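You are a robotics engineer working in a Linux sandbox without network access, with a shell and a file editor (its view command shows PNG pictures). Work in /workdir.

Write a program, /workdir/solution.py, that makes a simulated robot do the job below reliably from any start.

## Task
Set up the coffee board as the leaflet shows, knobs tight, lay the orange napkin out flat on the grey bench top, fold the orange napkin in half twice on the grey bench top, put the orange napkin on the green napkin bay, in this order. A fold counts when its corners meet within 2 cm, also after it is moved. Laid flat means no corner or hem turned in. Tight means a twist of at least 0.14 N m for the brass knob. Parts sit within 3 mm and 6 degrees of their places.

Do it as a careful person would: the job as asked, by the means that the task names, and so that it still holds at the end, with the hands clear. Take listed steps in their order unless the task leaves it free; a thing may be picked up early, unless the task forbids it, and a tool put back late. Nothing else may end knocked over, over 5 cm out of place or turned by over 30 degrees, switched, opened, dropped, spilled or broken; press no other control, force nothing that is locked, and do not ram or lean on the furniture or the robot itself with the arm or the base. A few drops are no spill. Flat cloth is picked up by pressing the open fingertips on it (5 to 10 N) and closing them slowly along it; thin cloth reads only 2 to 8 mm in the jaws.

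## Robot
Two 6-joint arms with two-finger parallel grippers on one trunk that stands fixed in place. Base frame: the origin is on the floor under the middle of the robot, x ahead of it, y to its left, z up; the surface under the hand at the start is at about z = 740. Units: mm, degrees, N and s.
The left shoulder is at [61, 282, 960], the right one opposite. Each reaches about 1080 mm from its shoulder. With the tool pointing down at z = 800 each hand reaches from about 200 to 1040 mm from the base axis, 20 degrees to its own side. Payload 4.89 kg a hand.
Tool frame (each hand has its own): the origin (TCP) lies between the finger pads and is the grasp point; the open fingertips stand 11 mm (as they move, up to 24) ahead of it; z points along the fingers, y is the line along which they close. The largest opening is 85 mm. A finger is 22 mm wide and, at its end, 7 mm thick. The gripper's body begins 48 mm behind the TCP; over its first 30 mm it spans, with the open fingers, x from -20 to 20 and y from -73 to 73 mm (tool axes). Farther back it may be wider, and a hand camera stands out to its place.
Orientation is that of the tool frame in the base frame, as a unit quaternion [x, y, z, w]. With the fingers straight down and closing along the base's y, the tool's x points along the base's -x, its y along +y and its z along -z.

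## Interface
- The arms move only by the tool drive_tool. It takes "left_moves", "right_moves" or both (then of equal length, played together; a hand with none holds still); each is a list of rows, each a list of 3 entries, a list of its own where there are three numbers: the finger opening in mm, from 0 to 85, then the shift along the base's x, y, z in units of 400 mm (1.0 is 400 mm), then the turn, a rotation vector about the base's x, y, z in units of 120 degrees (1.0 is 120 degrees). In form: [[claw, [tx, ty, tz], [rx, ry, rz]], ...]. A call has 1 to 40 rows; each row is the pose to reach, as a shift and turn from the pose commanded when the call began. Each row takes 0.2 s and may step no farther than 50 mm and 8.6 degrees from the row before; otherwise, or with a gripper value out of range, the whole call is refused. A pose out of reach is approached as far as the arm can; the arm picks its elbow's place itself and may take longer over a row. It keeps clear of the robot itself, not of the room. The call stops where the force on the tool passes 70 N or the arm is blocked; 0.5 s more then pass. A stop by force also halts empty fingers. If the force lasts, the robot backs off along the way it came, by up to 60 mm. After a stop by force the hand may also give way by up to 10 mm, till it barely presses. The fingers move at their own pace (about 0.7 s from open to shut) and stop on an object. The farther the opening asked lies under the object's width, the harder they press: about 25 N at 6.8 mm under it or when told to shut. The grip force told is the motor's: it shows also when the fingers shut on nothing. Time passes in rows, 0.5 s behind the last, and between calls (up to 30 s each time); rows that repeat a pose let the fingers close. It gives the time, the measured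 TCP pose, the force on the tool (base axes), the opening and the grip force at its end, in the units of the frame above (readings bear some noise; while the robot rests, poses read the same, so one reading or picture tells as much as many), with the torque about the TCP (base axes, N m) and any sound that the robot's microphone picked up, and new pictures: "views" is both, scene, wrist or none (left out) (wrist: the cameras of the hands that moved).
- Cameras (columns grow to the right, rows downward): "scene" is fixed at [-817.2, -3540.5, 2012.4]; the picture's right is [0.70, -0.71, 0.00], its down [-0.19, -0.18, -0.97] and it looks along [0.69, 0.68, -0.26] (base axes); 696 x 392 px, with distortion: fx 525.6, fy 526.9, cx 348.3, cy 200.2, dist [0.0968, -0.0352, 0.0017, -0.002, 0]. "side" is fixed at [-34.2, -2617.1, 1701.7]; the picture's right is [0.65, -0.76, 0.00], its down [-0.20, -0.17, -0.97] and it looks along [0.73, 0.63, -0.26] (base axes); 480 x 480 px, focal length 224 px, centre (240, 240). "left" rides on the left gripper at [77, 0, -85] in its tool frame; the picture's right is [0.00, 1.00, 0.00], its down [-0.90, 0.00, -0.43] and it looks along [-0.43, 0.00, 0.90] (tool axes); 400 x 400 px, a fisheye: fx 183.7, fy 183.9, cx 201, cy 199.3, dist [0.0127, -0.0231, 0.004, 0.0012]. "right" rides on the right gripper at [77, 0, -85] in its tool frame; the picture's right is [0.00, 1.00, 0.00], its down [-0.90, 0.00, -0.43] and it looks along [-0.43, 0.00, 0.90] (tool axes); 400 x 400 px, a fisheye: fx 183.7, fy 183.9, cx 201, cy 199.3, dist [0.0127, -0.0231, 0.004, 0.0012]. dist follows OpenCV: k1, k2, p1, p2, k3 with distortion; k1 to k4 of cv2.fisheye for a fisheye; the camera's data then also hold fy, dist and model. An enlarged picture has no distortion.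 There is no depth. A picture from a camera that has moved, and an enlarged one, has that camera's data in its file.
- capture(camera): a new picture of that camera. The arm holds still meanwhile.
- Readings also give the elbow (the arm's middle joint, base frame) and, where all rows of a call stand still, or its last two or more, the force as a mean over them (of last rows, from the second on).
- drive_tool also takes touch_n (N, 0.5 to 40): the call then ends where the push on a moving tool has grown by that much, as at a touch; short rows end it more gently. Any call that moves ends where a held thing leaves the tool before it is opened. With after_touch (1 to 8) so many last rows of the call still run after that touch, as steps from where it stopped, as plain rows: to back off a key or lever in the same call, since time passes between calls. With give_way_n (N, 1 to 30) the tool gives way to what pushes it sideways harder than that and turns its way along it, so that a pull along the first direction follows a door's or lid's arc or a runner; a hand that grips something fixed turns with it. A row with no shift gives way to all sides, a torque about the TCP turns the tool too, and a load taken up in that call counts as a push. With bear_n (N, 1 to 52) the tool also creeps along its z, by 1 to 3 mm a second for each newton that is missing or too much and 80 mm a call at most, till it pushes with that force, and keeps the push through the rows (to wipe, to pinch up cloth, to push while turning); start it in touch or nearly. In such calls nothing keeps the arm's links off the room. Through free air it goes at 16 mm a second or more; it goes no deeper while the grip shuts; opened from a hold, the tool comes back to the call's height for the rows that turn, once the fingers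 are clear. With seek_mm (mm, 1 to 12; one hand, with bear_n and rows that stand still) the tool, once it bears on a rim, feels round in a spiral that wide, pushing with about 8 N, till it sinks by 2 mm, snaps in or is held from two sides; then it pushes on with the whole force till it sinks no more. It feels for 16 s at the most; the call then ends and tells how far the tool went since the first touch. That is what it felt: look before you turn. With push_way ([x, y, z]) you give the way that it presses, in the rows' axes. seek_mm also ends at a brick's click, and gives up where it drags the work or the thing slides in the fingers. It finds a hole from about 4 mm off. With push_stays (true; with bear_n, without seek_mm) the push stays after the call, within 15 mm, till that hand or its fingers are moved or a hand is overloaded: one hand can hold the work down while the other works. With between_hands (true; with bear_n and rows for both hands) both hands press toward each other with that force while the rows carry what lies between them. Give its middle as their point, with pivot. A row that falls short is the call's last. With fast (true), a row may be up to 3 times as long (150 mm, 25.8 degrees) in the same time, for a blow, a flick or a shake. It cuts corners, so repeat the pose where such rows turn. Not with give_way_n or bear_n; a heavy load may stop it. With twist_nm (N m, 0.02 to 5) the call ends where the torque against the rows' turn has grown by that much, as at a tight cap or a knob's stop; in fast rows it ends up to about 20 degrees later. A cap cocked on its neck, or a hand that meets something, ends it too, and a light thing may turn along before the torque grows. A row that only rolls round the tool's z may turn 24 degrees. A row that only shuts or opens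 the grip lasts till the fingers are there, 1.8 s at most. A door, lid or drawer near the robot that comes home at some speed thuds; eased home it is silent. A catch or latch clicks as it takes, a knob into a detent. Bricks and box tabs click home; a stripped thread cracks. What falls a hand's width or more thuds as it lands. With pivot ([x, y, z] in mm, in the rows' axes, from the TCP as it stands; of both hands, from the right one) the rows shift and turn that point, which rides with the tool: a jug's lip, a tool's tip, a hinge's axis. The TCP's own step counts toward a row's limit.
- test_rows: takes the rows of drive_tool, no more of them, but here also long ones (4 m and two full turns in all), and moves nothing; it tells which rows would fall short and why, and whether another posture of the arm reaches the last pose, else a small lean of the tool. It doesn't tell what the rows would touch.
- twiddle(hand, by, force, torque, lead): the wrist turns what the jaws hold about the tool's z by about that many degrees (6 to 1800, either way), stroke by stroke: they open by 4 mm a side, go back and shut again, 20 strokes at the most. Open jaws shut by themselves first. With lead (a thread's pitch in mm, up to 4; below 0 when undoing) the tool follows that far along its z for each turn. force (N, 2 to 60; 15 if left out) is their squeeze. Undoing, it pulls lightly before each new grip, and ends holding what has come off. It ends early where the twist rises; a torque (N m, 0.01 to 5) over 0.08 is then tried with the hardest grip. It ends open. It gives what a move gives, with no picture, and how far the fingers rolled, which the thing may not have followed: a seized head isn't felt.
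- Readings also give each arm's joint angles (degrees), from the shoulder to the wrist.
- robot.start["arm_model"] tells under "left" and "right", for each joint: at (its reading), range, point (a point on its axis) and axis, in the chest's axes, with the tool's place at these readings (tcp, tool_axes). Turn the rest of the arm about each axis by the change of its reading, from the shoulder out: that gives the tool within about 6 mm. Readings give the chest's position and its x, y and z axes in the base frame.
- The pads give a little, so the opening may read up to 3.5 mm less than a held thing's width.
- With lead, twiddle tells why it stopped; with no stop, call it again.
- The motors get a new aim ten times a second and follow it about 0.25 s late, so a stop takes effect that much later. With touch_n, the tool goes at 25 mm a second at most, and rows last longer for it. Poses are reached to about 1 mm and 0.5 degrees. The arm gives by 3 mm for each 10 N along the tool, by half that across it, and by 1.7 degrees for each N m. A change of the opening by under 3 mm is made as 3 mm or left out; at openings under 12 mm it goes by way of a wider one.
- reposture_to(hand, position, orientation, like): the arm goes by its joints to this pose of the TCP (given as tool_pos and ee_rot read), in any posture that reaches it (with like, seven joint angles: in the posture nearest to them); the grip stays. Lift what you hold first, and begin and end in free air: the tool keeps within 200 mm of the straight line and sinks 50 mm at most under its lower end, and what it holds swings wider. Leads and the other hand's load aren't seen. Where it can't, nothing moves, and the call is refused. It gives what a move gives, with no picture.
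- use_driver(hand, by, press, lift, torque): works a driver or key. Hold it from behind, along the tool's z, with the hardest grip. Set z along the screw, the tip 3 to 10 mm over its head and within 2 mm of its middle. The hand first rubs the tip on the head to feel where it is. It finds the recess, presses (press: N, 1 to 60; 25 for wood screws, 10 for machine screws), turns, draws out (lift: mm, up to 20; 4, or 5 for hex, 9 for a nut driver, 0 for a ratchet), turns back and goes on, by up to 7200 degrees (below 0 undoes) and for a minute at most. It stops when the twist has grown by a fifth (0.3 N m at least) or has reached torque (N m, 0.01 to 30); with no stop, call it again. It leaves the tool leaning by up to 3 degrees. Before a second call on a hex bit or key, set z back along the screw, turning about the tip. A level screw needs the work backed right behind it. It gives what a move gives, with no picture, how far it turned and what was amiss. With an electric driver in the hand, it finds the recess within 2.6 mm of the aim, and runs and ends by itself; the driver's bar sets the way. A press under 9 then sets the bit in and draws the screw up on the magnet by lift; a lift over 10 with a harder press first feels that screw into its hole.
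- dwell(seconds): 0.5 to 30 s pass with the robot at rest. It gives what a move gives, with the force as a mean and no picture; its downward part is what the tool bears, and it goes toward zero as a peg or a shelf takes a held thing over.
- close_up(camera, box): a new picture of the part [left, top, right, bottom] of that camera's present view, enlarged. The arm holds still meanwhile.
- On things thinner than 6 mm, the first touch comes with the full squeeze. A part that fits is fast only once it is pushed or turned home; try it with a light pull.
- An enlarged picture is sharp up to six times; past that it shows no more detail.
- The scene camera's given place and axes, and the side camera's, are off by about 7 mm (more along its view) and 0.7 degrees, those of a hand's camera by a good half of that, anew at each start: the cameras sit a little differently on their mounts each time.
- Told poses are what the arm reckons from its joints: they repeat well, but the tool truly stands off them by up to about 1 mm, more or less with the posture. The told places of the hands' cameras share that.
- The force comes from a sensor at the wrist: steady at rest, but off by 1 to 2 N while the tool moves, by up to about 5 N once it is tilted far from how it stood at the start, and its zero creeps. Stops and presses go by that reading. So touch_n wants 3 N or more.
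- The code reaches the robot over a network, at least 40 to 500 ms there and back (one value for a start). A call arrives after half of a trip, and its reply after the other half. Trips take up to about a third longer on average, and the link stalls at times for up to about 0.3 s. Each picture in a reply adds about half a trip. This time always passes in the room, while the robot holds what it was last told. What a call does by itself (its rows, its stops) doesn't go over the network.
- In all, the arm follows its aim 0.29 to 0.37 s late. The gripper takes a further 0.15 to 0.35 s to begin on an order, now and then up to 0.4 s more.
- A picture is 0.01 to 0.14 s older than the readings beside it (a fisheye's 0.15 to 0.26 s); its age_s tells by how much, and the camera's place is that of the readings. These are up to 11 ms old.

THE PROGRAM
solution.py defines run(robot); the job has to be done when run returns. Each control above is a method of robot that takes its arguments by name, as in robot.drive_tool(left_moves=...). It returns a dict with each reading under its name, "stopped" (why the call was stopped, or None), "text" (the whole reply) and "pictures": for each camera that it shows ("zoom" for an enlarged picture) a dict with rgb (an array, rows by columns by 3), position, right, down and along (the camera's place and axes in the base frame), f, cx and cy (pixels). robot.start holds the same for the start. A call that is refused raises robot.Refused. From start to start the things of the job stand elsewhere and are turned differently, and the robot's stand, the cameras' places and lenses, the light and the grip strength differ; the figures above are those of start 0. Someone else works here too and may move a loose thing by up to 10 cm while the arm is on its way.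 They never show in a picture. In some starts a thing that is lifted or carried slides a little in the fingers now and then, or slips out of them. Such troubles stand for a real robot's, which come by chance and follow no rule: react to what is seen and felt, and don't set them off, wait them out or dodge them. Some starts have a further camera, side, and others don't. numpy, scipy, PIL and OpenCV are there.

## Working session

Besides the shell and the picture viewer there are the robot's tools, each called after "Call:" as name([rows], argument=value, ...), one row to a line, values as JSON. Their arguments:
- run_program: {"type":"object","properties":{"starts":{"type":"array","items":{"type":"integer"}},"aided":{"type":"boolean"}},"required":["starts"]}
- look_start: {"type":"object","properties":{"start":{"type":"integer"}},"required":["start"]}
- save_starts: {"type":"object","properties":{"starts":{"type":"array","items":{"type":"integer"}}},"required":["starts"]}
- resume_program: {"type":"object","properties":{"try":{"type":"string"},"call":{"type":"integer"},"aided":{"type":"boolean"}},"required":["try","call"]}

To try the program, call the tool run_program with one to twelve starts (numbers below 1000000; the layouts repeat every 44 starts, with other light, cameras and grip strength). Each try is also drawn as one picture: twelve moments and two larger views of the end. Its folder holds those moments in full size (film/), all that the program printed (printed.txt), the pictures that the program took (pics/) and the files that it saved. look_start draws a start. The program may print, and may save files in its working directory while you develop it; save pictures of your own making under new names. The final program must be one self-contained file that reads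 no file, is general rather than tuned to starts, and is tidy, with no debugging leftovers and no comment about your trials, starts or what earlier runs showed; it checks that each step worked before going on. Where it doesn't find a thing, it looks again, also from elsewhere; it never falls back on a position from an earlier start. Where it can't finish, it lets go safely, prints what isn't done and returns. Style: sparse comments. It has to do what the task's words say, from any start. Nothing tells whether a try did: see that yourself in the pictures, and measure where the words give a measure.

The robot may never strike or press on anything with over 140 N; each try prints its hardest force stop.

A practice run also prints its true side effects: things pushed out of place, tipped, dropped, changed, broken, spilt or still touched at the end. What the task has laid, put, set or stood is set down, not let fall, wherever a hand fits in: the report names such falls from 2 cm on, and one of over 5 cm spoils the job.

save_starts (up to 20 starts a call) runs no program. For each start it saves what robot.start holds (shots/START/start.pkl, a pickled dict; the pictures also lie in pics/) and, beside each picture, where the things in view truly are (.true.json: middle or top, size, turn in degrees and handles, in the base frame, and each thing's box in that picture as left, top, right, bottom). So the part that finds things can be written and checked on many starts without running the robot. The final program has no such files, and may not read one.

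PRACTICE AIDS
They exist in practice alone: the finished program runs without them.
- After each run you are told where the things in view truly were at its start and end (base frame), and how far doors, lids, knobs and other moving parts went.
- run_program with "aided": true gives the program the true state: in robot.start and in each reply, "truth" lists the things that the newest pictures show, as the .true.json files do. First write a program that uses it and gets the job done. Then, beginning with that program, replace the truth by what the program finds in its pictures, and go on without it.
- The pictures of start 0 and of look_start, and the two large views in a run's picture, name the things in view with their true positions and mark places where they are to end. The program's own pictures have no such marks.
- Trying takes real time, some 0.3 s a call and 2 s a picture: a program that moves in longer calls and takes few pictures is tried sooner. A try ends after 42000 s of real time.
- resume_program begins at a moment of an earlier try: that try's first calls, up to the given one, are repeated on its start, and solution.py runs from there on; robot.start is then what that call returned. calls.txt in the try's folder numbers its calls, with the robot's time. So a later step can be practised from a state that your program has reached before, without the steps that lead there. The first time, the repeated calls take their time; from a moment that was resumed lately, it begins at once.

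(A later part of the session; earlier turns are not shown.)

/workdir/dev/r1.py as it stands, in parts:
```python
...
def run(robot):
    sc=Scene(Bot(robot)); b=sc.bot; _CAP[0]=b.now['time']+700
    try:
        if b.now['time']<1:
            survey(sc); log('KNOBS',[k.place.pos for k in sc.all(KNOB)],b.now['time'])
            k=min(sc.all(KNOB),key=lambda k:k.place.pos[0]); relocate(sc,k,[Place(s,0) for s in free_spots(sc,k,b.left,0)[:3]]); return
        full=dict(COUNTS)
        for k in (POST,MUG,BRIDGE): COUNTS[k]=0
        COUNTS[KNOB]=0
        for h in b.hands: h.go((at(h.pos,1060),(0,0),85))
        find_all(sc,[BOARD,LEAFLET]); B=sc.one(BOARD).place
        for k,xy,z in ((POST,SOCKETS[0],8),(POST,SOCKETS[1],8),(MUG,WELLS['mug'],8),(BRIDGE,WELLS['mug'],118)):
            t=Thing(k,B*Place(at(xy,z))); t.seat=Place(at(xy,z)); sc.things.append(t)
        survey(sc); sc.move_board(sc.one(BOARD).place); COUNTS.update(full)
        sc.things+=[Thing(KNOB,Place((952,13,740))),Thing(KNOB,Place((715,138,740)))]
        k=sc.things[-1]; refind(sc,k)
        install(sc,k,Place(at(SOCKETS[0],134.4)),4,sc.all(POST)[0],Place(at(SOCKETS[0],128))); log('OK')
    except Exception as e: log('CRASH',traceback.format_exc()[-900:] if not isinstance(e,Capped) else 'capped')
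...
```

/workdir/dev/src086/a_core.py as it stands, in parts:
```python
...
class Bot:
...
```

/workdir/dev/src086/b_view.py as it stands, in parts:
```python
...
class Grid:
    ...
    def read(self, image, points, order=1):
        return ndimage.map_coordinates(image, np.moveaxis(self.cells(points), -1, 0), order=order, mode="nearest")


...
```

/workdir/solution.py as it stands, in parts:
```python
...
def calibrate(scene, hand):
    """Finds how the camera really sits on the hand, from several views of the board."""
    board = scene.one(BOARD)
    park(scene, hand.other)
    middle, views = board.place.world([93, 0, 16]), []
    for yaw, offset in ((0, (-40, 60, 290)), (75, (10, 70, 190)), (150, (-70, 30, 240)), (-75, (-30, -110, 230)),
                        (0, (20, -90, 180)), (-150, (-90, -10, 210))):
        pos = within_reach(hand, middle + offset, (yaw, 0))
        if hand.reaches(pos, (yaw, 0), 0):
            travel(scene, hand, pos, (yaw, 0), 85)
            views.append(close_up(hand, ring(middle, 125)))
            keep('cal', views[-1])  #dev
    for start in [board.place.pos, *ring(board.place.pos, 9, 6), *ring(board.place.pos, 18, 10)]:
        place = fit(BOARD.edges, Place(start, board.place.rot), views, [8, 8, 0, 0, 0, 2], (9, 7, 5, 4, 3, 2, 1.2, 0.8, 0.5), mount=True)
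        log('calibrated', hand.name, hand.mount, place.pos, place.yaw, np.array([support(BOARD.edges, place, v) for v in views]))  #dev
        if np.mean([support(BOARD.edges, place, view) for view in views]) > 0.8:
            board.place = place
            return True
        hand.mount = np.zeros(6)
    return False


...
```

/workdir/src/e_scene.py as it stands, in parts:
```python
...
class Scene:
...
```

```bash
cd /workdir && cat src/g_board.py
```

```text
# ---------------------------------------------------------------- handling rigid parts

SLANTS = (0, 8, -8, 15, -15, 22, -22)


def clearing(kind):
    """The opening with which the fingers pass the thing."""
    return min(85.0, kind.width + 14)


def holds(hand, kind):
    return hand.claw < kind.width and abs(hand.width - kind.width + 1.0) < 3.5


def tool(hand):
    return Place(hand.pos, hand.rot)


def grip_point(scene, kind, place, turn):
    inset = min(15.0, (kind.height - kind.depth) / 2)
    centre = place.world(kind.aside + (kind.depth + inset) * UP)
    pos = centre - frame(*turn).apply((tip(kind.width) - inset) * UP)
    lean, floor = np.radians(abs(turn[1])), BENCH + 1.5
    if place.lean > 12 and kind.upright is not BRIDGE:
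        # Beside a fallen thing, the fingertips must stay above whatever lies lower than its axis.
        tips = pos + frame(*turn).apply(dots((-11, 11), np.linspace(-1, 1, 7) * (clearing(kind) / 2 + 13), tip(kind.width)))
        for other in [other for other in scene.things if other.place.lean < 3]:
            tops = (other.place.pos[2] + other.kind.solids[:, 5])[other.gaps(tips)[0].min(0) < 3]
            floor = max([floor, *tops[tops < centre[2] - 3] + 0.8])
        if (norm((scene.cloth - pos)[:, :2]) < kind.width / 2 + 22).any():
            floor = max(floor, kind.hull(place)[:, 2].min() + 5)
    return at(pos, max(pos[2], floor + tip(kind.width) * np.cos(lean) + 11 * np.sin(lean)))


def grips(scene, hand, thing, place, tilts=(0,), spare=12):
    """The ways in which the hand can hold the thing at this place, as (cost, side, turn, tilt against its axis)."""
    kind, ways = thing.kind, []
    facing = place.yaw if kind.period or place.lean < 1 else heading(place.axis)
    for side, flip, tilt in itertools.product(kind.sides or range(0, 180, 15), (0, 180), tilts):
        yaw = wrap(facing + side + flip)
        turn, askew = (yaw, wrap(tilt + place.tilt(yaw))), abs(place.axis @ way(yaw + 90))
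        if kind.upright is BRIDGE and askew > 0.1:
            turn, askew = turn_of(place.rot * frame(side + flip, tilt)), 0.0
        pos = grip_point(scene, kind, place, turn)
        if askew < (0.4 if kind.width < 60 else 0.1) and abs(turn[1]) < 53 and hand.reaches(pos, turn, spare) and hand.reaches(pos + 70 * UP, turn, 1):
            points = body(hand, pos, turn, clearing(kind))
            cost = scene.crowding(points, [thing]) + 8 * scene.on_cloth(points) * (abs(turn[1]) > 25)
            for miss in thing.missed if place is thing.place else ():
                alike = (frame(*miss).inv() * frame(*turn)).as_matrix().diagonal()
                cost += (alike[2] > 0.95) * ((alike[1] > 0.95) + 1.5 * (abs(alike[1]) > 0.95))
            if cost < np.inf:
                ways.append((cost + abs(turn[1]) / 150 + (yaw / 600) ** 2 + 20 * askew ** 2, side + flip, turn, tilt))
    return ways


def pairing(kind, takes, puts):
    """The cheapest way to take and put with one grip, as (cost, turn to take, turn to put)."""
    pairs = [(take[0] + put[0], take[2], put[2]) for take in takes for put in puts
             if take[3] == put[3] and (not kind.period or abs(wrap(take[1] - put[1], kind.period)) < 1)]
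    return min(pairs, default=(np.inf,))


def free_spots(scene, thing, hand, yaw):
    """Bare spots of the bench where the hand could stand the thing, the near and roomy first."""
    spots = Grid((scene.front + 50, -300), (900, 760), 20).points(BENCH).reshape(-1, 3)
    room = scene.room_for(thing, spots, yaw)
    order = np.argsort(norm(spots - thing.place.pos) / 25 - np.minimum(room, 50))
    return [spots[k] for k in order if room[k] > 6 and hand.reaches(spots[k] + 100 * UP, (0, 0), 30)]


def cheapest(options):
    best = min(options, key=lambda option: option[0], default=[np.inf])
    return best[1:] if best[0] < np.inf else None


def route(scene, thing, goal):
    """The grips, hand and place for the next leg; a thing beyond one hand's reach goes by a free spot on the bench."""
    kind, hands, tilts = thing.kind, scene.bot.hands, (0, 15, -15, 30, -30, 42, -42)
    puts = {hand: grips(scene, hand, thing, goal, spare=25) for hand in hands}
    options = [(*pairing(kind, grips(scene, hand, thing, thing.place), puts[hand]), hand, goal) for hand in hands]
    for hand in hands if min(option[0] for option in options) > 1.6 else ():
        takes = grips(scene, hand, thing, thing.place, tilts)
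        leaning, tried = {take[3] for take in sorted(takes)[:8]}, []
        if takes and kind is not KNOB:
            cost, *turns = pairing(kind, takes, grips(scene, hand, thing, goal, tilts[1:5], 25))
            options.append((cost + 1.0, *turns, hand, goal))
        for spot in free_spots(scene, thing, hand, goal.yaw) if takes else ():
            rest = Place(spot, goal.yaw)
            if len(tried) < 5 and all(norm(spot - other) > 35 for other in tried):
                onward = min(pairing(kind, grips(scene, last, thing, rest, spare=25), puts[last])[0] for last in hands)
                if onward < np.inf:
                    cost, *turns = pairing(kind, takes, grips(scene, hand, thing, rest, leaning))
                    options.append((cost + onward + (2.5 if kind is POST else 0.6), *turns, hand, rest))
                    tried.append(spot)
    return cheapest(options)


def righting(scene, thing, goal):
    """The grips, hand and place that stand a fallen thing up, or else lay it where that can be done."""
    kind, options = thing.kind, []
    standing, lying = (np.outer((1, -1), tilts).ravel() for tilts in ((15, 30, 38, 45, 52), (70, 90, 110, 133)))
    for hand in scene.bot.hands:
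        takes, spots = grips(scene, hand, thing, thing.place, [0, *standing, *lying]), []
        for spot in free_spots(scene, thing, hand, goal.yaw) if takes else ():
            spots += [spot] * (len(spots) < 6 and all(norm(spot - other) > 70 for other in spots))
        rests = [(0, Place(spot, goal.yaw)) for spot in spots] + [(-2, goal)] * (kind is POST)
        for spot, yaw, lean in itertools.product(spots, (90, -90), kind.upright.leans[1:2]):
            rest = Place(spot, yaw) * resting(kind, lean)
            if scene.room(kind.hull(rest), [thing]).min() > 5:
                rests += [(3 + min(grips(scene, hand, thing, rest, standing), default=[np.inf])[0], rest)]
        for extra, rest in rests:
            cost, *turns = pairing(kind, takes, grips(scene, hand, thing, rest, {take[3] for take in takes}, 25))
            options.append((cost + extra + norm(rest.pos - thing.place.pos) / 1500, *turns, hand, rest))
    return cheapest(options)


def lower(hand, goal, turn, step=5.0, touch=5.0):
    """Down to the goal, ending early at a touch; tells how much of the way is left."""
    if "left the tool" in (hand.go((goal, turn), step=step, touch_n=touch)["stopped"] or ""):
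        raise Trouble("the held thing slipped out")
    return hand.pos[2] - goal[2]


def take(scene, hand, thing, turn):
    """Looks at the thing from just above, grips and lifts it; False where it has to be planned anew."""
    kind = thing.kind
    pos, rise = grip_point(scene, kind, thing.place, turn), kind.height - kind.depth + 32
    back = -frame(*turn).apply(UP) if turn[2:] or kind is BRIDGE_END else UP
    travel(scene, hand, pos + rise * back, turn, 85)
    place = pinpoint(hand, kind, thing.place, 8, True)
    if place is None:
        refind(scene, thing)
        return False
    log(' seen', kind.name, place.pos, 'moved', place.pos - thing.place.pos, versus(scene.bot, kind.name, place))  #dev
    turned = wrap(place.yaw - thing.place.yaw) if kind.period else 0.0
    moved, thing.place = norm(place.pos - thing.place.pos), place
    if moved > 4 or abs(turned) > 8:
        return False
    turn = (turn[0] + turned, *turn[1:])
    pos = grip_point(scene, kind, place, turn)
    guarded(hand.go((pos + (rise - 22) * back, turn, clearing(kind)), (None,), (None,)))
    if lower(hand, pos, turn) < 2.5:
        hand.grip(max(kind.width - 8, 0))
    log(' gripped', kind.name, hand.width, hand.pos - pos, hand.force, scene.bot.now[hand.name + '_grasp_force'])  #dev
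    if not holds(hand, kind):
        thing.missed.append(turn)
        withdraw(hand, kind)
        return False
    thing.held = tool(hand).inverse() * place
    axis, centred = thing.held.axis, thing.held.pos - thing.held.world(kind.aside) * [0, 1, 0]
    thing.gripped = thing.held = Place(centred, Rot.from_rotvec(np.cross(axis, axis * [1, 0, 1])) * thing.held.rot)
    guarded(hand.go((hand.pos + 28 * UP,), step=10))
    return True


def withdraw(hand, kind):
    hand.grip(clearing(kind))
    guarded(hand.go((hand.pos + (kind.height - kind.depth + 32) * UP,), (None, None, 85), (None,), (None,), step=20))


def check_hold(hand, thing, most=12):
    """Measures how the thing sits in the fingers now, for it may have slid down in them by up to so much more."""
    kind, first, last = thing.kind, tool(hand) * thing.gripped, tool(hand) * thing.held
    if not holds(hand, kind):
        raise Trouble(f"the {kind.name} slipped out")
    view = close_up(hand, np.r_[kind.hull(last, 6), kind.hull(last) - most * UP, kind.hull(last) + 4 * UP])
    starts = [Place(first.pos - by * UP, first.rot) for by in range(-9 * (kind is POST), 19, 3)]
    starts += [Place(last.pos - by * UP, last.rot) for by in np.arange(0, most, 3)]
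    slack, axes = [0.7, 0.5, 1.2, 1, 1.2, 3 * (kind is MUG)], tool(hand)
    if kind is LID:
        # Held by its short knob, it tips between the pads where its plug meets the rim.
        slack, axes = [0.15, 0.3, 1.2, 0.3, 2.5, 0], tool(hand) * Place((tip(kind.width) - 5) * UP)
        starts += [axes * Place(np.zeros(3), Rot.from_euler("y", by, degrees=True)) * axes.inverse() * last for by in (-9, -5, 5, 9)]
    places = [fit(kind.edges, start, [view], slack, (2, 1.2, 0.7, 0.5), axes) for start in starts]
    thing.place = max(places, key=lambda place: support(kind.edges, place, view) - min(norm(place.pos - last.pos), 14) / 200)
    if support(kind.edges, thing.place, view) < 0.62 and most < min(kind.height - kind.depth, 34):
        return check_hold(hand, thing, min(kind.height - kind.depth, 34))
    keep('held_' + kind.name.replace(' ', '_'), view, (thing.place.pos, thing.place.rot.as_quat()))  #dev
    log(' held', kind.name, hand.width, 'change', thing.place.pos - first.pos, (thing.place.rot * first.rot.inv()).as_rotvec(degrees=True), support(kind.edges, thing.place, view), versus(hand.bot, kind.name, thing.place))  #dev
    thing.held = tool(hand).inverse() * thing.place


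def aim(thing, goal, yaw):
    """The tool pose, near this yaw, that brings the held thing level onto the goal."""
    axis = thing.held.rot.apply(UP)
    tilt = wrap(np.degrees(np.arctan2(-axis[0], -axis[2])) + goal.tilt(yaw))
    if thing.kind.period:
        yaw += wrap(goal.yaw - Place(np.zeros(3), frame(yaw, tilt) * thing.held.rot).yaw, thing.kind.period)
    return goal.pos - frame(yaw, tilt).apply(thing.held.pos), (yaw, tilt)


def hover(scene, hand, thing, goal, yaw, height):
    pos, turn = aim(thing, goal, yaw)
    travel(scene, hand, pos + height * UP, turn, load=thing)
    check_hold(hand, thing)


def descend(hand, thing, goal, entry):
    """Lets the held thing down until it bears; tells how far above the goal it then stands."""
    pos, turn = aim(thing, goal, hand.turn[0])
    level = max(hand.pos[2] + 3, pos[2] + entry + 3)
    guarded(hand.go((at(hand.pos, level),), (at(pos, level), turn), (None,)))
    if level < pos[2] + entry + 6 or lower(hand, pos + (entry + 4) * UP, turn) < 2:
        for _ in range(3):
            if entry and norm((hand.pos - pos)[:2]) > 0.25:
                hand.shift(at(pos - hand.pos, 0), 2)
        lower(hand, pos - 5 * UP, turn, 0.8 if entry in range(1, 20) else 1.5, 3.5)
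    if hand.pos[2] - pos[2] > entry + 2 or thing.kind is LID:
        check_hold(hand, thing, np.clip(hand.pos[2] - pos[2] - entry + 6, 12, 36))
    thing.place = tool(hand) * thing.held
    log(' down', thing.kind.name, thing.place.pos - goal.pos, hand.force, versus(hand.bot, thing.kind.name, thing.place))  #dev
    return thing.place.pos[2] - goal.pos[2]


def hemmed_in(hand):
    """Whether the held thing meets a wall on either side, as it does in its socket."""
    across, forces = hand.rot.apply([0, 1, 0]), []
    hand.shift(3 * UP, 2)
    for by in (2, -4, 2):
        hand.shift(by * across, 3)
        hand.shift([0, 0, 0], 2)
        forces.append(hand.force @ across)
    hand.shift(-2 * UP, 2)
    log(' hemmed', np.array(forces))  #dev
    return abs(forces[1] - forces[0]) > 2


def set_down(scene, hand, thing, rest, yaw):
    """Stands the held thing on a bare spot of the bench."""
    for attempt in range(5):
        hover(scene, hand, thing, rest, yaw, 40)
        scene.note_cloth(picture(hand))
        if scene.room_for(thing, rest.pos, rest.yaw) > 0:
            if descend(hand, thing, rest, 0) < (3 if rest.lean < 1 else 12) or attempt > 1:
                if rest.lean < 1:
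                    thing.kind, thing.place = thing.kind.upright, Place(at(thing.place.pos, BENCH), thing.place.yaw)
                thing.missed = []
                return withdraw(hand, thing.kind)
            scene.cloth = np.r_[scene.cloth, [rest.pos]]
        rest, yaw = next_spot(scene, hand, thing), hand.turn[0]
    raise Lost(f"there is no bare spot for the {thing.kind.name}")


def next_spot(scene, hand, thing):
    """A bare place for the held thing: upright if the hand can manage that, else as it lies in the fingers."""
    kind, place, spots = thing.kind, thing.place, free_spots(scene, thing, hand, thing.place.yaw)
    foot = place.pos - at(kind.middle(place), kind.hull(place)[:, 2].min())
    for rest in [Place(spot, place.yaw) for spot in spots] + [Place(spot + foot, place.rot) for spot in spots]:
        pos, turn = aim(thing, rest, hand.turn[0])
        if hand.reaches(pos, turn) and scene.crowding(body(hand, pos + 3 * UP, turn, clearing(kind)), [thing]) < 1:
            if scene.room(kind.hull(rest), [thing]).min() > 3:
                return rest
    raise Lost(f"there is no bare spot for the {kind.name}")


def check_board(scene, hand):
    """Where the board lies as seen from the hand's present pose."""
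    board = scene.one(BOARD)
    view = close_up(hand, board.place.world(dots((-15, 200), (-105, 105), 16)))
    place = fit(BOARD.edges, board.place, [view], doubt(BOARD, 2, 1, 1, 0.2), (5, 3, 2, 1.2, 0.8, 0.5))
    keep('board', view, (place.pos, place.rot.as_quat()))  #dev
    log(' board', place.pos - board.place.pos, place.yaw - board.place.yaw, place.lean, support(BOARD.edges, place, view))  #dev
    if support(BOARD.edges, place, view) < (0.22 if norm(place.pos - board.place.pos) < 2.5 else 0.35):
        return None
    place = Place(at(place.pos, BENCH), place.yaw)
    if norm(place.pos - board.place.pos) > 1.5:
        scene.move_board(place)
    return place


def offset_of(hand, edges, place):
    """How far a part that is to take another stands off its place on the board."""
    points = place.world(np.concatenate([edge(place.local(hand.pos)) for edge in edges])[:, 0])
    view = close_up(hand, points[:, None] + ring(np.zeros(3), 12, 4))
    starts = [Place(place.pos + shift, place.rot) for shift in (np.zeros(3), *ring(np.zeros(3), 1.8, 6))]
    found = max((fit(edges, start, [view], [1.5, 1.5, 0, 0, 0, 0], (1.5, 1, 0.7, 0.5)) for start in starts),
                key=lambda found: support(edges, found, view) - norm(found.pos - place.pos) / 40)
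    keep('guide', view, (found.pos, found.rot.as_quat()))  #dev
    log(' guide', found.pos - place.pos, support(edges, found, view))  #dev
    return (found.pos - place.pos) * (support(edges, found, view) > 0.5)


def insert(scene, hand, thing, seat, yaw, entry, guide):
    """Carries the held thing over its seat and feels for the way in; tells whether it went home."""
    kind = thing.kind
    pecks = sorted(dots(range(-3, 4), range(-2, 3), 0), key=lambda peck: np.hypot(peck[0], 1.6 * peck[1]))
    for attempt in range(4):
        hover(scene, hand, thing, scene.one(BOARD).place * seat, yaw, entry + 32)
        board, yaw = check_board(scene, hand), hand.turn[0]
        if board is None:
            return False
        goal = board * seat
        if guide is not None:
            goal.pos += offset_of(hand, STUD if guide.kind is POST else guide.kind.edges, board * guide.seat)
        for peck in [pecks[max(attempt - 1, 0)]] if kind is KNOB else pecks[:11 + 8 * attempt]:
            nudge = spin(yaw).apply(peck) * (0.8 if kind in (POST, LID) else 1.3)
            left = descend(hand, thing, Place(goal.pos + nudge, goal.rot), entry)
            if kind is LID and thing.place.lean > 3.5:
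                continue
            if left < np.clip(entry / 2 - 1.5, 2, 10) and (kind is not POST or hemmed_in(hand)):
                log(' in', kind.name, attempt, peck)  #dev
                return True
            if not entry / 2 < left < entry + 3:
                break
        if kind is KNOB:
            # It may have caught the thread, and would then pull the post out.
            guarded(hand.go((None, (yaw + 60, hand.turn[1]))))
        if abs(hand.turn[1]) > 35:
            break
    return False


def screw_down(hand):
    """Turns a knob that sits on its stud until it is tight."""
    for _ in range(7):
        reply = hand.bot.call("twiddle", hand=hand.name, by=1800, force=20, torque=0.2, lead=1.0)
        hand.claw, hand.turn[0] = hand.width, heading(hand.rot.apply([-1, 0, 0]))
        log(' twiddle', reply['stopped'], reply.get('fingers rolled'), hand.pos, reply.get('sound'))  #dev
        said = reply["stopped"] or ""
        twist = re.search(r"about (\d+\.\d+) N m", said)
        if "torque asked for" in said or twist and float(twist[1]) > 0.165:
            return
        if "nothing" in said:
            raise Trouble("the knob came off its stud")
    print("Not confirmed: one knob did not reach the full twist.")


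def sits_right(scene, hand, thing, goal):
    """Looks at a part that has been let go, if need be from more sides; a cocked lid can seem level from one."""
    kind, proofs = thing.kind, 0
    thing.place = goal
    for swing in (0, 80, -160):
        if swing:
            turn = (hand.turn[0] + swing, 0)
            travel(scene, hand, within_reach(hand, goal.pos + (kind.height + 70) * UP, turn), turn, 85)
        place = pinpoint(hand, kind, goal, 5, True)
        if place is not None:
            log(' after', kind.name, place.pos - goal.pos, wrap(place.yaw - goal.yaw, kind.period or 1), versus(scene.bot, kind.name, goal))  #dev
            thing.place = place
            proofs += norm(place.pos - goal.pos) < 2.6 and abs(wrap(place.yaw - goal.yaw, kind.period or 1)) < 5 and place.lean < 4
            if proofs > (kind is LID):
                return True
            if place.lean > 7:
                break
    return False


def relocate(scene, thing, rests):
    """Stands a thing on the handiest of these places; one that comes to lie otherwise meanwhile is left to the caller."""
    kind, lying, tilts = thing.kind.upright, thing.kind, SLANTS if thing.kind is BRIDGE_END else (0, 15, 30)
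    for _ in range(6):
        if thing.kind is not lying:
            return
        takes = {hand: grips(scene, hand, thing, thing.place, tilts) for hand in scene.bot.hands}
        plan = cheapest([(*pairing(kind, takes[hand], grips(scene, hand, thing, rest, tilts)), hand, rest)
                         for hand in scene.bot.hands for rest in rests])
        if plan is None:
            break
        taking, putting, hand, rest = plan
        try:
            park(scene, hand.other)
            if take(scene, hand, thing, taking):
                thing.home = thing.home or thing.place
                set_down(scene, hand, thing, rest, putting[0])
                thing.place = pinpoint(hand, kind, thing.place, 8, True) or thing.place
                log('relocated', kind.name, thing.place.pos, thing.place.yaw, 'for', rest.pos, rest.yaw, 'from', thing.home.pos, thing.home.yaw)  #dev
                if norm(thing.place.pos - rest.pos) < 15:
                    return
        except Trouble:
            log(' trouble', why())  #dev
            make_safe(scene, hand, thing, rest)
    raise Lost(f"the {kind.name} could not be moved")


def draw_out(scene, thing):
    """Takes a fallen thing that is hemmed in anywhere along it, a knob also by its faces, and lays it farther off as it lies."""
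    kind, bearing, options = thing.kind, heading(thing.place.axis), []
    hull, middle = kind.hull(thing.place), kind.middle(thing.place)
    nips = [(thing.place.world(share * kind.height * UP), bearing, kind.width) for share in (0.1, 0.3, 0.5, 0.7)]
    nips += [(middle + by * way(bearing + 90), bearing + 90, kind.height) for by in (0, -7, 7) if kind.upright is KNOB]
    for hand in scene.bot.hands:
        shifts = [spot - at(middle, hull[:, 2].min()) for spot in free_spots(scene, thing, hand, 0)[:60]]
        shifts = sorted(shifts, key=lambda shift: norm(shift) / 20 - min(scene.room(hull + shift, [thing]).min(), 70))[:1]
        for shift, (point, yaw, width), skew, tilt, sink in itertools.product(shifts, nips, (0, 15, 165, 180, 195, 345), SLANTS, (10, 6, 2)):
            turn = (wrap(yaw + skew), tilt)
            pos = point - frame(*turn).apply((tip(width) - sink) * UP)
            if all(hand.reaches(point, turn) for point in (pos, pos + 70 * UP, pos + shift)):
                cost = scene.crowding(body(hand, pos, turn, width + 8), [thing]) + norm(point - middle) / kind.height - sink / 10
                options.append((cost + (abs(tilt) + abs(wrap(skew, 180))) / 40, hand, pos, turn, width, shift))
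    if cheapest(options) is None:
        return False
    hand, pos, turn, width, shift = cheapest(options)
    log('draw out', kind.name, hand.name, pos, turn, width, shift)  #dev
    try:
        park(scene, hand.other)
        travel(scene, hand, pos + 50 * UP, turn, width + 8)
        if lower(hand, pos, turn) < 4 and hand.grip(width - 10) > width - 8:
            thing.held = thing.gripped = tool(hand).inverse() * thing.place
            guarded(hand.go((hand.pos + 28 * UP,), step=10))
            travel(scene, hand, pos + shift + 35 * UP, turn, load=thing)
            lower(hand, pos + shift - 4 * UP, turn, 2.5, 3.5)
            thing.place, thing.missed = tool(hand) * thing.held, []
        withdraw(hand, kind)
    except Trouble:
        log(' trouble', why())  #dev
        make_safe(scene, hand, thing, Place(pos + shift))
    refind(scene, thing)
    return True


def make_room(scene, thing):
    """Stands the nearest loose part farther off, so that the fingers can get at the thing; the bridge itself is lifted out by an end."""
    if thing.place.lean > 12 and thing.kind.width < 60 and draw_out(scene, thing):
        return
    hull, fast = thing.kind.hull(thing.place), [BOARD, LEAFLET, POST] + [HOLDER] * (thing.kind is POST)
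    loose = [other for other in scene.things if other is not thing and other.seat is None
             and other.kind not in fast and other.gaps(hull)[0].min() < 50]
    if thing.kind.upright is BRIDGE:
        kind, thing.kind = thing.kind, BRIDGE_END
        ends = [thing.place * Place(np.zeros(3), by) for by in (0, 180)]
        end = cheapest([(grip[0], end) for end in ends for hand in scene.bot.hands for grip in grips(scene, hand, thing, end, SLANTS)])
        thing.kind, thing.place, loose = (BRIDGE_END, end[0], [thing]) if end else (kind, thing.place, loose)
    if not loose:
        raise Lost(f"neither hand can get at the {thing.kind.name}")
    other = min(loose, key=lambda other: other.gaps(hull)[0].min() - other.kind.height / 4)
    spots = [[spot for spot in free_spots(scene, other, hand, other.place.yaw) if norm(spot - hull).min() > 110] for hand in scene.bot.hands]
    log('make room', other.kind.name)  #dev
    relocate(scene, other, [Place(spot, other.place.yaw) for own in spots for spot in own[:12:3]])


def install(scene, thing, seat, entry, guide=None, final=None):
    """Brings one part to its seat on the board; entry is how deep it goes in, guide the part that takes it."""
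    kind, hand, upset = thing.kind.upright, scene.bot.left, False
    for _ in range(14):
        try:
            goal = scene.one(BOARD).place * seat
            if upset and make_safe(scene, hand, thing, goal) and kind is not KNOB:
                thing.seat = seat
                return
            upset = False
            plan = (righting if thing.kind is not kind or thing.place.lean > 12 else route)(scene, thing, goal)
            if plan is None:
                make_room(scene, thing)
                continue
            taking, putting, hand, rest = plan
            log('route', kind.name, hand.name, np.array(taking), np.array(putting), 'relay' if rest is not goal else '', rest.pos, round(rest.lean))  #dev
            park(scene, hand.other)
            if not take(scene, hand, thing, taking):
                continue
            if rest is not goal:
                set_down(scene, hand, thing, rest, putting[0])
            elif not insert(scene, hand, thing, seat, putting[0], entry, guide):
                set_down(scene, hand, thing, next_spot(scene, hand, thing), hand.turn[0])
                recheck_board(scene, hand)
            else:
                if kind is KNOB:
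                    screw_down(hand)
                withdraw(hand, kind)
                board = check_board(scene, hand) or scene.one(BOARD).place
                if sits_right(scene, hand, thing, board * (final or seat)) or kind is KNOB:
                    thing.seat = final or seat
                    return
        except Trouble:
            log(' trouble', why(), hand.width, hand.pos, [x for x in true(scene.bot, {v: k for k, v in _NM.items()}[kind.name])])  #dev
            upset = True
    raise Lost(f"the {kind.name} could not be put in its place")


def make_safe(scene, hand, thing, goal):
    """After a mishap: stands down what the hand still holds and gets clear; tells whether the thing fell into its place."""
    hand.turn[0] = heading(hand.rot.apply([0, 1, 0])) - 90
    if thing.held is not None and holds(hand, thing.kind):
        thing.place = tool(hand) * thing.held
        set_down(scene, hand, thing, next_spot(scene, hand, thing), hand.turn[0])
    else:
        back = at(thing.place.pos - hand.pos, 0)
        astray = hand.claw < thing.kind.width and norm(back) > 25
        withdraw(hand, thing.kind)
        if norm((hand.pos - goal.pos)[:2]) < 25 and thing.kind is thing.kind.upright:
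            if sits_right(scene, hand, thing, goal):
                return True
            if thing.place is goal:
                refind(scene, thing)
        elif astray:
            thing.place = Place(at(hand.pos + unit(back) * min(norm(back) / 2, 120), BENCH))
            refind(scene, thing)
    return False


def recheck_board(scene, hand):
    """Finds the board anew, and moves its parts along with it."""
    board = scene.one(BOARD)
    look_over(scene, hand, board.place.pos - [60, 0, 0])
    chart = Chart(picture(hand), Grid.around(board.place.pos, 380, 2.0))
    _, guess = chart.search(BOARD, Grid.around(board.place.pos, 120, 3.0), yaws=board.place.yaw + np.arange(-12, 13, 3.0))[0]
    view = close_up(hand, np.r_[BOARD.hull(guess, 15), BOARD.hull(board.place)])
    places = [fit(BOARD.edges, start, [view], doubt(BOARD, 6), (7, 5, 3, 2, 1.2, 0.8)) for start in (guess, board.place)]
    place = max(places, key=lambda place: support(BOARD.edges, place, view))
    log(' recheck', guess.pos - board.place.pos, place.pos - board.place.pos, place.yaw - board.place.yaw, support(BOARD.edges, place, view))  #dev
    if support(BOARD.edges, place, view) > 0.4:
        scene.move_board(place)


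def set_up_board(scene):
    """The leaflet's steps: posts, mug, bridge, knobs, dripper, filter, the three pots, the lid."""
    def seat(xy, z):
        return Place(at(xy, z))

    posts = sorted(scene.all(POST), key=lambda post: -post.place.pos[1])
    for post, socket in zip(posts, SOCKETS):
        install(scene, post, seat(socket, 8), 19)
    install(scene, scene.one(MUG), seat(WELLS["mug"], 8), 8)
    install(scene, scene.one(BRIDGE), seat(WELLS["mug"], 118), 20)
    for knob, post, socket in zip(scene.all(KNOB), posts, SOCKETS):
        install(scene, knob, seat(socket, 134.4), 4, post, seat(socket, 128))
    install(scene, scene.one(DRIPPER), seat(WELLS["mug"], 116.5), 12, scene.one(BRIDGE))
    install(scene, scene.one(FILTER), seat(WELLS["mug"], 136), 42)
    for kind in (SUGAR, MILK, GLASS):
        install(scene, scene.one(kind), seat(WELLS[kind.name], 8), 8)
    install(scene, scene.one(LID), seat(WELLS["sugar pot"], 41.7), 7, scene.one(SUGAR))
```

```bash
cd /workdir && cat src/j_job.py; cat dev/naph.py; cat dev/mk.sh; cat dev/full.py; cat dev/final.py; sed -n 180,190p runs/086_start161/calls.txt | cut -c1-200
```

```text
# ---------------------------------------------------------------- the whole job

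def clear_bench(scene):
    """Sets the post holder aside if it stands where the napkin is to lie."""
    holder, line = scene.one(HOLDER), scene.front + 350
    follow_holder(scene)
    scene.note_cloth(picture(scene.bot.right))
    depth = np.ptp(holder.place.world(HOLDER.shell)[:, 0]) / 2
    if holder.place.pos[0] - depth < line:
        spots = [at((line + depth + 10, holder.place.pos[1] - by), BENCH) for by in range(0, 250, 50)]
        relocate(scene, holder, [Place(spot, holder.place.yaw) for spot in spots if scene.room_for(holder, spot, holder.place.yaw) > 15])


def let_go(scene):
    """Lowers whatever a hand still holds until it bears, opens the hand and takes it up."""
    for hand in scene.bot.hands:
        if hand.claw <= hand.width - 0.7 and hand.pos[2] < 1150:
            hand.go((at(hand.pos, BENCH + 30),), step=5, touch_n=5)
        hand.grip(min(hand.width + 16, 85))
        hand.go((at(hand.pos, max(hand.pos[2], 1000)),), (None, (0, 0), 85), step=20)


def tidy_up(scene):
    for holder in [holder for holder in scene.all(HOLDER) if holder.home is not None]:
        relocate(scene, holder, [holder.home])
    for hand in scene.bot.hands:
        park(scene, hand)


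def carry_out(scene, job, *steps):
    """Does the steps of one part of the job; if it cannot, it says so."""
    try:
        for step in steps:
            step(scene)
            log('DONE', step.__name__, scene.bot.now['time'])  #dev
            step is set_up_board and board_done(scene)  #dev
    except (Trouble, Lost, ValueError, IndexError, cv2.error) as reason:
        log('TROUBLE', repr(reason), '' if isinstance(reason, (Trouble, Lost)) else traceback.format_exc()[-900:])  #dev
        print(f"Not done: {job} ({reason}).")
        return False
    return True


def run(robot):
    scene = Scene(Bot(robot))
    napkin = "laying the napkin flat, folding it twice and putting it on its bay"
    if not (carry_out(scene, f"setting up the coffee board, {napkin}", survey, set_up_board)
            and carry_out(scene, napkin, clear_bench, fold_and_stow)):
        carry_out(scene, "letting go", let_go)
    if not carry_out(scene, "tidying up", tidy_up):
        carry_out(scene, "letting go", let_go)
# ---- napkin dev helpers
_S=[0]
def _nap(scene):
    t=true(scene.bot,'orange napkin')
    return (np.array(t[0]['own_corners'],float),t[0]) if t else (None,None)
def _fmt(A): return str(np.round(A).astype(int).tolist()).replace(' ','')
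def sketch(scene,sheet,tag,marks=()):
    C,t=_nap(scene); v=sheet.views[-1]; r=max(110,sheet.size.max()/2+50) if tag!='far' else 200; g=Grid.around(sheet.place.pos,r,r/150)
    im=v.sample(v.project(g.points(sheet.level)))[:301,:301][::-1,::-1,::-1].astype(np.uint8).copy()
    px=lambda p:tuple(int(x) for x in 300-g.cells(p)[::-1])
    for p in sheet.outline[::3]: cv2.circle(im,px(p),0,(0,255,255),-1)
    for k,a in zip(*sheet.tips()): cv2.putText(im,str(int(a)),px(sheet.outline[k]),0,.4,(0,0,0))
    for p in marks: cv2.circle(im,px(p),5,(0,255,0),2)
    txt=f'{tag} sh {sheet.share:.2f} size {_fmt(sheet.size)} yaw {sheet.place.yaw:.0f} at {_fmt(sheet.place.pos[:2])} sq {_fmt(sheet.squareness())}'
    if C is not None:
        for i,p in enumerate(C):
            q=px(v.lift(v.project(p),sheet.level)); cv2.circle(im,q,2,(255,0,0),-1); cv2.putText(im,f'{i}:{int(p[2]-740)}',(q[0]-8,q[1]+13),0,.4,(255,0,0))
        txt+=f" | open {t['lies_open']} "+_state(C,t)
    _S[0]+=1
    if tag not in('round','far'): log(f's{_S[0]} t{int(scene.bot.now["time"])} c{_N[0]}',txt)
    cv2.putText(im,f"{_S[0]} {tag} {t['lies_open'] if t else round(sheet.share,2)}",(2,16),0,.55,(0,0,0),2); cv2.imwrite(f's{_S[0]:02d}_{tag.split()[0]}.png',im)
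    if tag not in('round','lined'):
        for w in sheet.views: keep('sheet_'+tag.split()[0],w,C)
def _state(C,t):
    d=norm(C[:,None]-C)
    if d.max()<70: return f'SPREAD {d.max():.0f} xy {norm((C[:,None]-C)[...,:2]).max():.0f} '+_fmt(C-at(C.mean(0),740))+_fmt(C.mean(0)[:2])+f" top {t['top_z']-740:.0f}"
    s=norm(C-np.roll(C,-1,0))
    for k in (0,1):
        if max(s[k],s[k+2])<70: return 'PAIRS '+' '.join(_fmt((lambda a,b:a-b if a[2]>b[2] else b-a)(C[i],C[(i+1)%4]))+f'={s[i]:.0f}' for i in sorted((k,k+2),key=lambda i:-C[i,1]))+f" top {t['top_z']-740:.0f}"
    return f'sides {_fmt(s)} diag {d[0,2]:.0f} {d[1,3]:.0f} z {_fmt(C[:,2]-740)}'
def held(scene,tag):
    C,t=_nap(scene)
    if C is None: return
    hs=[h for h in scene.bot.hands if h.claw==0 and h.width>.7]
    rel=[_fmt(frame(*h.turn[:2]).inv().apply(C[norm(C-h.pos).argmin()]-h.pos)-tip(0)*UP)+f'#{norm(C-h.pos).argmin()}' for h in hs]
    log('  ',tag,f'c{_N[0]}',*rel,[h.width for h in hs],_state(C,t))
def judge(scene,tag,corners):
    C,t=_nap(scene)
    if C is not None: log('  ',tag,'x',_fmt(corners[:,0]-scene.front-4),'true-est',*[_fmt(C[norm(C-c)<max(25,norm(C-c).min()+.1)]-c) for c in corners])
class Capped(Exception): pass
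_CAP=[1e9]; _trace0=trace
def trace(bot,name,args,reply):
    _trace0(bot,name,args,reply)
    if bot.now['time']>_CAP[0]: log('CAPPED'); raise Capped()
def board_done(sc):
    b=sc.bot; log('BOARD DONE',b.now['time'],f'c{_N[0]}'); _CAP[0]=b.now['time']+_NAPCAP
    log('STATE',repr(dict(things=[(t.kind.name,t.place.pos.round(2).tolist(),round(float(t.place.yaw),2)) for t in sc.things],fronts=[float(sc.front)],hands=[(h.mount.round(3).tolist(),h.white.tolist()) for h in b.hands])))
_NAPCAP=2600
def gaped(view,bearing,g):
    t=true(view.hand.bot,'orange napkin'); C=np.array(t[0]['own_corners'],float) if t else None
    keep('corner_out',view,C); log('   GAPE',bearing,round(float(g),1),_state(C,t[0]) if t else '')
#!/bin/bash
# usage: mk.sh experiment.py  -> solution.py = src + dev helpers + experiment
cd /workdir; cat src/*.py dev/devhead.py "$@" > solution.py; python3 -c "import ast;ast.parse(open('/workdir/solution.py').read())"; date
import traceback
_run=run
def run(robot):
    _CAP[0]=1700
    try: _run(robot)
    except Exception as e: log('CRASH',traceback.format_exc()[-900:] if not isinstance(e,Capped) else 'capped')
import glob,re,ast,builtins
out=[]
for f in sorted(glob.glob('/workdir/src/*.py')):
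    out.append('\n'.join(l for l in open(f).read().split('\n') if not l.rstrip().endswith('#dev')).strip('\n'))
s='\n\n\n'.join(out)+'\n'
t=ast.parse(s)
defined={n.id for n in ast.walk(t) if isinstance(n,ast.Name) and isinstance(n.ctx,ast.Store)}|{n.name for n in ast.walk(t) if isinstance(n,(ast.FunctionDef,ast.ClassDef,ast.ExceptHandler))}|{a.arg for a in ast.walk(t) if isinstance(a,ast.arg)}|{(a.asname or a.name) for a in ast.walk(t) if isinstance(a,ast.alias)}
used={n.id for n in ast.walk(t) if isinstance(n,ast.Name) and isinstance(n.ctx,ast.Load)}|{n.attr for n in ast.walk(t) if isinstance(n,ast.Attribute)}
print('undefined',{n.id for n in ast.walk(t) if isinstance(n,ast.Name)}-defined-set(dir(builtins)))
print('unused',defined-used)
for fn in [n for n in ast.walk(t) if isinstance(n,ast.FunctionDef)]:
    st={n.id for n in ast.walk(fn) if isinstance(n,ast.Name) and isinstance(n.ctx,ast.Store)}|{n.name for n in ast.walk(fn) if isinstance(n,ast.ExceptHandler) and n.name}|{a.arg for a in fn.args.args}
    ld={n.id for n in ast.walk(fn) if isinstance(n,ast.Name) and isinstance(n.ctx,ast.Load)}
    if st-ld-{'_','self'}: print(' unused in',fn.name,st-ld-{'_','self'})
print(len(s.split('\n')),'lines; longest',max(map(len,s.split('\n'))))
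open('/workdir/solution.py','w').write(s)
180 324.5 s drive_tool
181 326.8 s drive_tool
182 328.3 s drive_tool
183 331.6 s drive_tool
184 333.3 s drive_tool
185 335.9 s drive_tool
186 338.4 s drive_tool
187 338.6 s capture
188 339.3 s capture
189 339.6 s close_up
190 343.1 s drive_tool
```

```bash
cd /workdir && python3 - <<'E'
s=open('dev/r1.py').read()
s=s.replace("    sc=Scene(Bot(robot));","    if 'left' not in robot.start['pictures']: robot.start['pictures']={n:robot.capture(camera=n)['pictures'][n] for n in ('left','right')}\n    sc=Scene(Bot(robot));")
open('dev/r1.py','w').write(s)
E
dev/mk.sh dev/naph.py dev/r1.py
```

```text
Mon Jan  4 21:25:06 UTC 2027
```

Call:
resume_program(try="086_start161", call=186, aided=true)

```text
start 161: the program ran to its end; ended at 416 s after 37 calls; force stops 0; side effects: none; picture: runs/089_start161/film.png
truly, at the start (base frame, mm): coffee board middle [702.0, 349.0, 753.0], turned -89.0 degrees; stand bridge middle [741.0, -9.0, 745.0], turned -87.0 degrees; coffee dripper middle [535.0, 274.0, 771.0], turned -93.0 degrees; stand post middle [865.0, -134.0, 811.0], turned -120.0 degrees; stand post middle [837.0, -183.0, 811.0], turned -120.0 degrees; mesh filter middle [539.0, 372.0, 762.0], turned -83.0 degrees; enamel mug middle [465.0, 476.0, 770.0], turned -17.0 degrees; sugar pot middle [655.0, 628.0, 760.0], turned -67.0 degrees; milk pot middle [510.0, 138.0, 767.0], turned -172.0 degrees; small water glass middle [589.0, 104.0, 771.0], turned 97.0 degrees; sugar pot lid middle [576.0, 647.0, 752.0], turned 43.0 degrees; brass knob middle [669.0, -205.0, 748.0], turned 49.0 degrees; brass knob middle [952.0, 13.0, 748.0], turned 174.0 degrees; orange napkin middle [576.0, -95.0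, 757.0], its own corners [[661.0, 1.0, 741.0], [658.0, -54.0, 741.0], [486.0, -174.0, 741.0], [561.0, -94.0, 763.0]], 30% lying open; grey bench top top [780.0, 150.0, 740.0], turned -90.0 degrees; green napkin bay top [701.0, 447.0, 748.0], turned -89.0 degrees
truly, at the end (base frame, mm): coffee board middle [702.0, 350.0, 753.0], turned -89.0 degrees; stand bridge middle [751.0, 258.0, 863.0], turned -90.0 degrees; coffee dripper middle [535.0, 274.0, 771.0], turned -93.0 degrees; stand post middle [750.0, 315.0, 813.0], turned -89.0 degrees; stand post middle [751.0, 200.0, 813.0], turned -89.0 degrees; mesh filter middle [539.0, 372.0, 762.0], turned -83.0 degrees; enamel mug middle [740.0, 258.0, 778.0], turned -90.0 degrees; sugar pot middle [655.0, 628.0, 760.0], turned -67.0 degrees; milk pot middle [510.0, 138.0, 767.0], turned -172.0 degrees; small water glass middle [589.0, 104.0, 771.0], turned 97.0 degrees; sugar pot lid middle [576.0, 647.0, 752.0], turned 43.0 degrees; brass knob middle [750.0, 175.0, 764.0], turned -13.0 degrees; brass knob middle [952.0, 13.0, 748.0], turned 174.0 degrees; orange napkin middle [576.0, -95.0, 757.0], its own corners [[661.0, 1.0, 741.0], [658.0, -54.0, 741.0], [486.0, -174.0, 741.0], [561.0, -94.0, 763.0]], 30% lying open; grey bench top top [780.0, 150.0, 740.0], turned -90.0 degrees; green napkin bay top [701.0, 448.0, 748.0], turned -89.0 degrees
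```

```bash
cd /workdir && cat runs/089_start161/log.txt | cut -c1-250 | tail -40; cat runs/089_start161/printed.txt
```

```text
calibrated left [ 2.15  2.69  3.91 -0.45 -0.02 -0.06] [701.35 349.83 740.  ] -89.28 [0.78 0.69 0.67 0.77 0.8  0.74]
calibrated left [ 3.05 -0.35  2.26 -0.26  0.03 -0.12] [696.48 351.03 740.  ] -89.2 [0.78 0.15 0.14 0.19 0.8  0.26]
calibrated left [-1.55 -1.62  0.67  0.21 -0.13  1.  ] [692.26 346.57 740.  ] -90.29 [0.79 0.08 0.19 0.15 0.33 0.11]
calibrated left [-0.73 -5.12  0.07 -0.28  0.02 -0.11] [691.47 347.16 740.  ] -89.25 [0.79 0.09 0.19 0.13 0.81 0.1 ]
calibrated left [ 2.15  2.68  3.91 -0.45 -0.02 -0.06] [701.35 349.83 740.  ] -89.28 [0.78 0.69 0.67 0.77 0.8  0.74]
calibrated left [ 2.14  2.66  3.9  -0.46 -0.02 -0.06] [701.36 349.83 740.  ] -89.29 [0.78 0.69 0.66 0.77 0.8  0.74]
calibrated left [ 2.13  2.66  3.9  -0.46 -0.02 -0.06] [701.36 349.83 740.  ] -89.29 [0.78 0.69 0.66 0.77 0.8  0.74]
calibrated left [ 2.86 -0.06 -4.34 -0.11 -0.9   0.86] [699.27 362.16 740.  ] -89.41 [0.11 0.17 0.09 0.24 0.15 0.12]
calibrated left [ 1.07 -1.44  1.35  0.17 -0.39  0.25] [689.48 365.5  740.  ] -89.26 [0.13 0.11 0.1  0.15 0.16 0.1 ]
calibrated left [-0.89 -3.59  1.21 -0.1  -0.09 -0.28] [679.97 357.3  740.  ] -89.23 [0.11 0.12 0.13 0.26 0.13 0.21]
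calibrated left [ 0.44 -0.6   2.34 -0.33  0.1  -0.22] [676.9  348.48 740.  ] -89.1 [0.23 0.08 0.22 0.14 0.27 0.11]
calibrated left [-0.94 -3.7   1.19  0.1   0.18 -0.57] [678.99 339.2  740.  ] -88.83 [0.13 0.21 0.05 0.13 0.2  0.14]
calibrated left [ 2.15 -2.79  6.05 -0.16 -0.32  0.07] [688.2  330.57 740.  ] -89.52 [0.16 0.11 0.09 0.16 0.17 0.14]
calibrated left [-0.51  2.07  3.16 -0.02  0.11 -0.19] [697.92 330.43 740.  ] -89.1 [0.19 0.13 0.13 0.2  0.22 0.1 ]
calibrated left [-2.14 -1.69  1.79 -0.29  0.17 -0.08] [703.53 343.57 740.  ] -89.26 [0.16 0.7  0.14 0.14 0.19 0.14]
calibrated left [ 1.94  2.46  3.91 -0.49 -0.07  0.12] [701.67 349.56 740.  ] -89.46 [0.79 0.7  0.67 0.77 0.8  0.74]
calibrated left [ 1.94  2.46  3.91 -0.49 -0.07  0.12] [701.67 349.56 740.  ] -89.46 [0.79 0.7  0.67 0.77 0.8  0.74]
calibrated left [ 1.94  2.46  3.91 -0.49 -0.07  0.12] [701.67 349.56 740.  ] -89.46 [0.79 0.7  0.67 0.77 0.8  0.75]
calibrated left [ 3.13 -0.08  2.35 -0.37 -0.08  0.02] [697.99 350.54 740.  ] -89.39 [0.79 0.18 0.13 0.22 0.8  0.29]
calibrated left [-0.35 -3.45  0.75 -0.09 -0.11  0.15] [687.09 347.   740.  ] -89.59 [0.33 0.07 0.2  0.16 0.36 0.11]
calibrated left [-0.36 -4.74 -0.05 -0.27 -0.07 -0.05] [692.09 347.04 740.  ] -89.34 [0.79 0.11 0.19 0.15 0.8  0.09]
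calibrated left [ 1.94  2.46  3.91 -0.49 -0.07  0.12] [701.67 349.56 740.  ] -89.46 [0.79 0.7  0.67 0.77 0.8  0.74]
calibrated left [ 1.94  2.46  3.91 -0.49 -0.07  0.12] [701.67 349.56 740.  ] -89.46 [0.79 0.7  0.67 0.77 0.8  0.74]
calibrated left [ 1.94  2.46  3.91 -0.49 -0.07  0.12] [701.67 349.56 740.  ] -89.46 [0.79 0.7  0.67 0.77 0.8  0.75]
calibrated left [ 2.89 -2.05 -4.96 -0.5  -0.89  0.82] [698.8  361.31 740.  ] -89.5 [0.13 0.16 0.11 0.25 0.17 0.12]
calibrated left [-0.34 -0.97  1.42  0.18 -0.26  0.46] [687.19 365.91 740.  ] -88.48 [0.16 0.1  0.12 0.14 0.16 0.1 ]
calibrated left [-0.02 -2.35  1.87  0.14 -0.43  0.09] [680.56 357.13 740.  ] -89.84 [0.14 0.12 0.11 0.25 0.13 0.25]
calibrated left [ 0.97 -0.21  2.2  -0.28 -0.05 -0.04] [676.   348.31 740.  ] -89.39 [0.22 0.11 0.17 0.14 0.24 0.1 ]
calibrated left [-1.04 -0.02 -2.45  0.22 -0.18  0.2 ] [680.09 338.21 740.  ] -90.59 [0.13 0.15 0.07 0.14 0.11 0.13]
calibrated left [ 2.67 -1.33  2.88 -0.06 -0.43 -0.07] [688.45 329.76 740.  ] -89.16 [0.17 0.08 0.09 0.17 0.17 0.13]
calibrated left [-0.73  0.74  2.7  -0.18  0.05 -0.02] [697.93 329.75 740.  ] -89.31 [0.2  0.14 0.13 0.21 0.23 0.11]
calibrated left [-1.87 -1.44  2.21 -0.23  0.04 -0.08] [703.47 343.23 740.  ] -89.29 [0.19 0.71 0.11 0.16 0.2  0.09]
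CRASH Traceback (most recent call last):
  File "solution.py", line 2800, in run
    survey(sc); sc.move_board(sc.one(BOARD).place); COUNTS.update(full)
    ~~~~~~^^^^
  File "solution.py", line 1303, in survey
    raise Trouble(f"the {hand.name} camera could not be checked against the board")
<run_path>.Trouble: the left camera could not be checked against the board
```

```bash
cd /workdir && grep calibrated runs/086_start161/log.txt; sed -i 's/for view in views\]) > 0.8:/for view in views]) > 0.7:/' solution.py; grep -n "for view in views\]) > 0.7" solution.py
```

```text
1092:        if np.mean([support(BOARD.edges, place, view) for view in views]) > 0.7:grep: runs/086_start161/log.txt: No such file or directory
```

Call:
resume_program(try="086_start161", call=186, aided=true)

```text
start 161: the program ran to its end; ended at 469 s after 68 calls; force stops 0; side effects: none; picture: runs/090_start161/film.png
truly, at the start (base frame, mm): coffee board middle [702.0, 349.0, 753.0], turned -89.0 degrees; stand bridge middle [741.0, -9.0, 745.0], turned -87.0 degrees; coffee dripper middle [535.0, 274.0, 771.0], turned -93.0 degrees; stand post middle [865.0, -134.0, 811.0], turned -120.0 degrees; stand post middle [837.0, -183.0, 811.0], turned -120.0 degrees; mesh filter middle [539.0, 372.0, 762.0], turned -83.0 degrees; enamel mug middle [465.0, 476.0, 770.0], turned -17.0 degrees; sugar pot middle [655.0, 628.0, 760.0], turned -67.0 degrees; milk pot middle [510.0, 138.0, 767.0], turned -172.0 degrees; small water glass middle [589.0, 104.0, 771.0], turned 97.0 degrees; sugar pot lid middle [576.0, 647.0, 752.0], turned 43.0 degrees; brass knob middle [669.0, -205.0, 748.0], turned 49.0 degrees; brass knob middle [952.0, 13.0, 748.0], turned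 174.0 degrees; orange napkin middle [576.0, -95.0, 757.0], its own corners [[661.0, 1.0, 741.0], [658.0, -54.0, 741.0], [486.0, -174.0, 741.0], [561.0, -94.0, 763.0]], 30% lying open; grey bench top top [780.0, 150.0, 740.0], turned -90.0 degrees; green napkin bay top [701.0, 447.0, 748.0], turned -89.0 degrees
truly, at the end (base frame, mm): coffee board middle [702.0, 350.0, 753.0], turned -89.0 degrees; stand bridge middle [751.0, 258.0, 863.0], turned -90.0 degrees; coffee dripper middle [535.0, 274.0, 771.0], turned -93.0 degrees; stand post middle [750.0, 315.0, 813.0], turned -89.0 degrees; stand post middle [751.0, 200.0, 813.0], turned -89.0 degrees; mesh filter middle [539.0, 372.0, 762.0], turned -83.0 degrees; enamel mug middle [740.0, 258.0, 778.0], turned -90.0 degrees; sugar pot middle [655.0, 628.0, 760.0], turned -67.0 degrees; milk pot middle [510.0, 138.0, 767.0], turned -172.0 degrees; small water glass middle [589.0, 104.0, 771.0], turned 97.0 degrees; sugar pot lid middle [576.0, 647.0, 752.0], turned 43.0 degrees; brass knob middle [750.0, 175.0, 764.0], turned -13.0 degrees; brass knob middle [952.0, 13.0, 748.0], turned 174.0 degrees; orange napkin middle [576.0, -95.0, 757.0], its own corners [[661.0, 1.0, 741.0], [658.0, -54.0, 741.0], [486.0, -174.0, 741.0], [561.0, -94.0, 763.0]], 30% lying open; grey bench top top [780.0, 150.0, 740.0], turned -90.0 degrees; green napkin bay top [701.0, 448.0, 748.0], turned -89.0 degrees
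```

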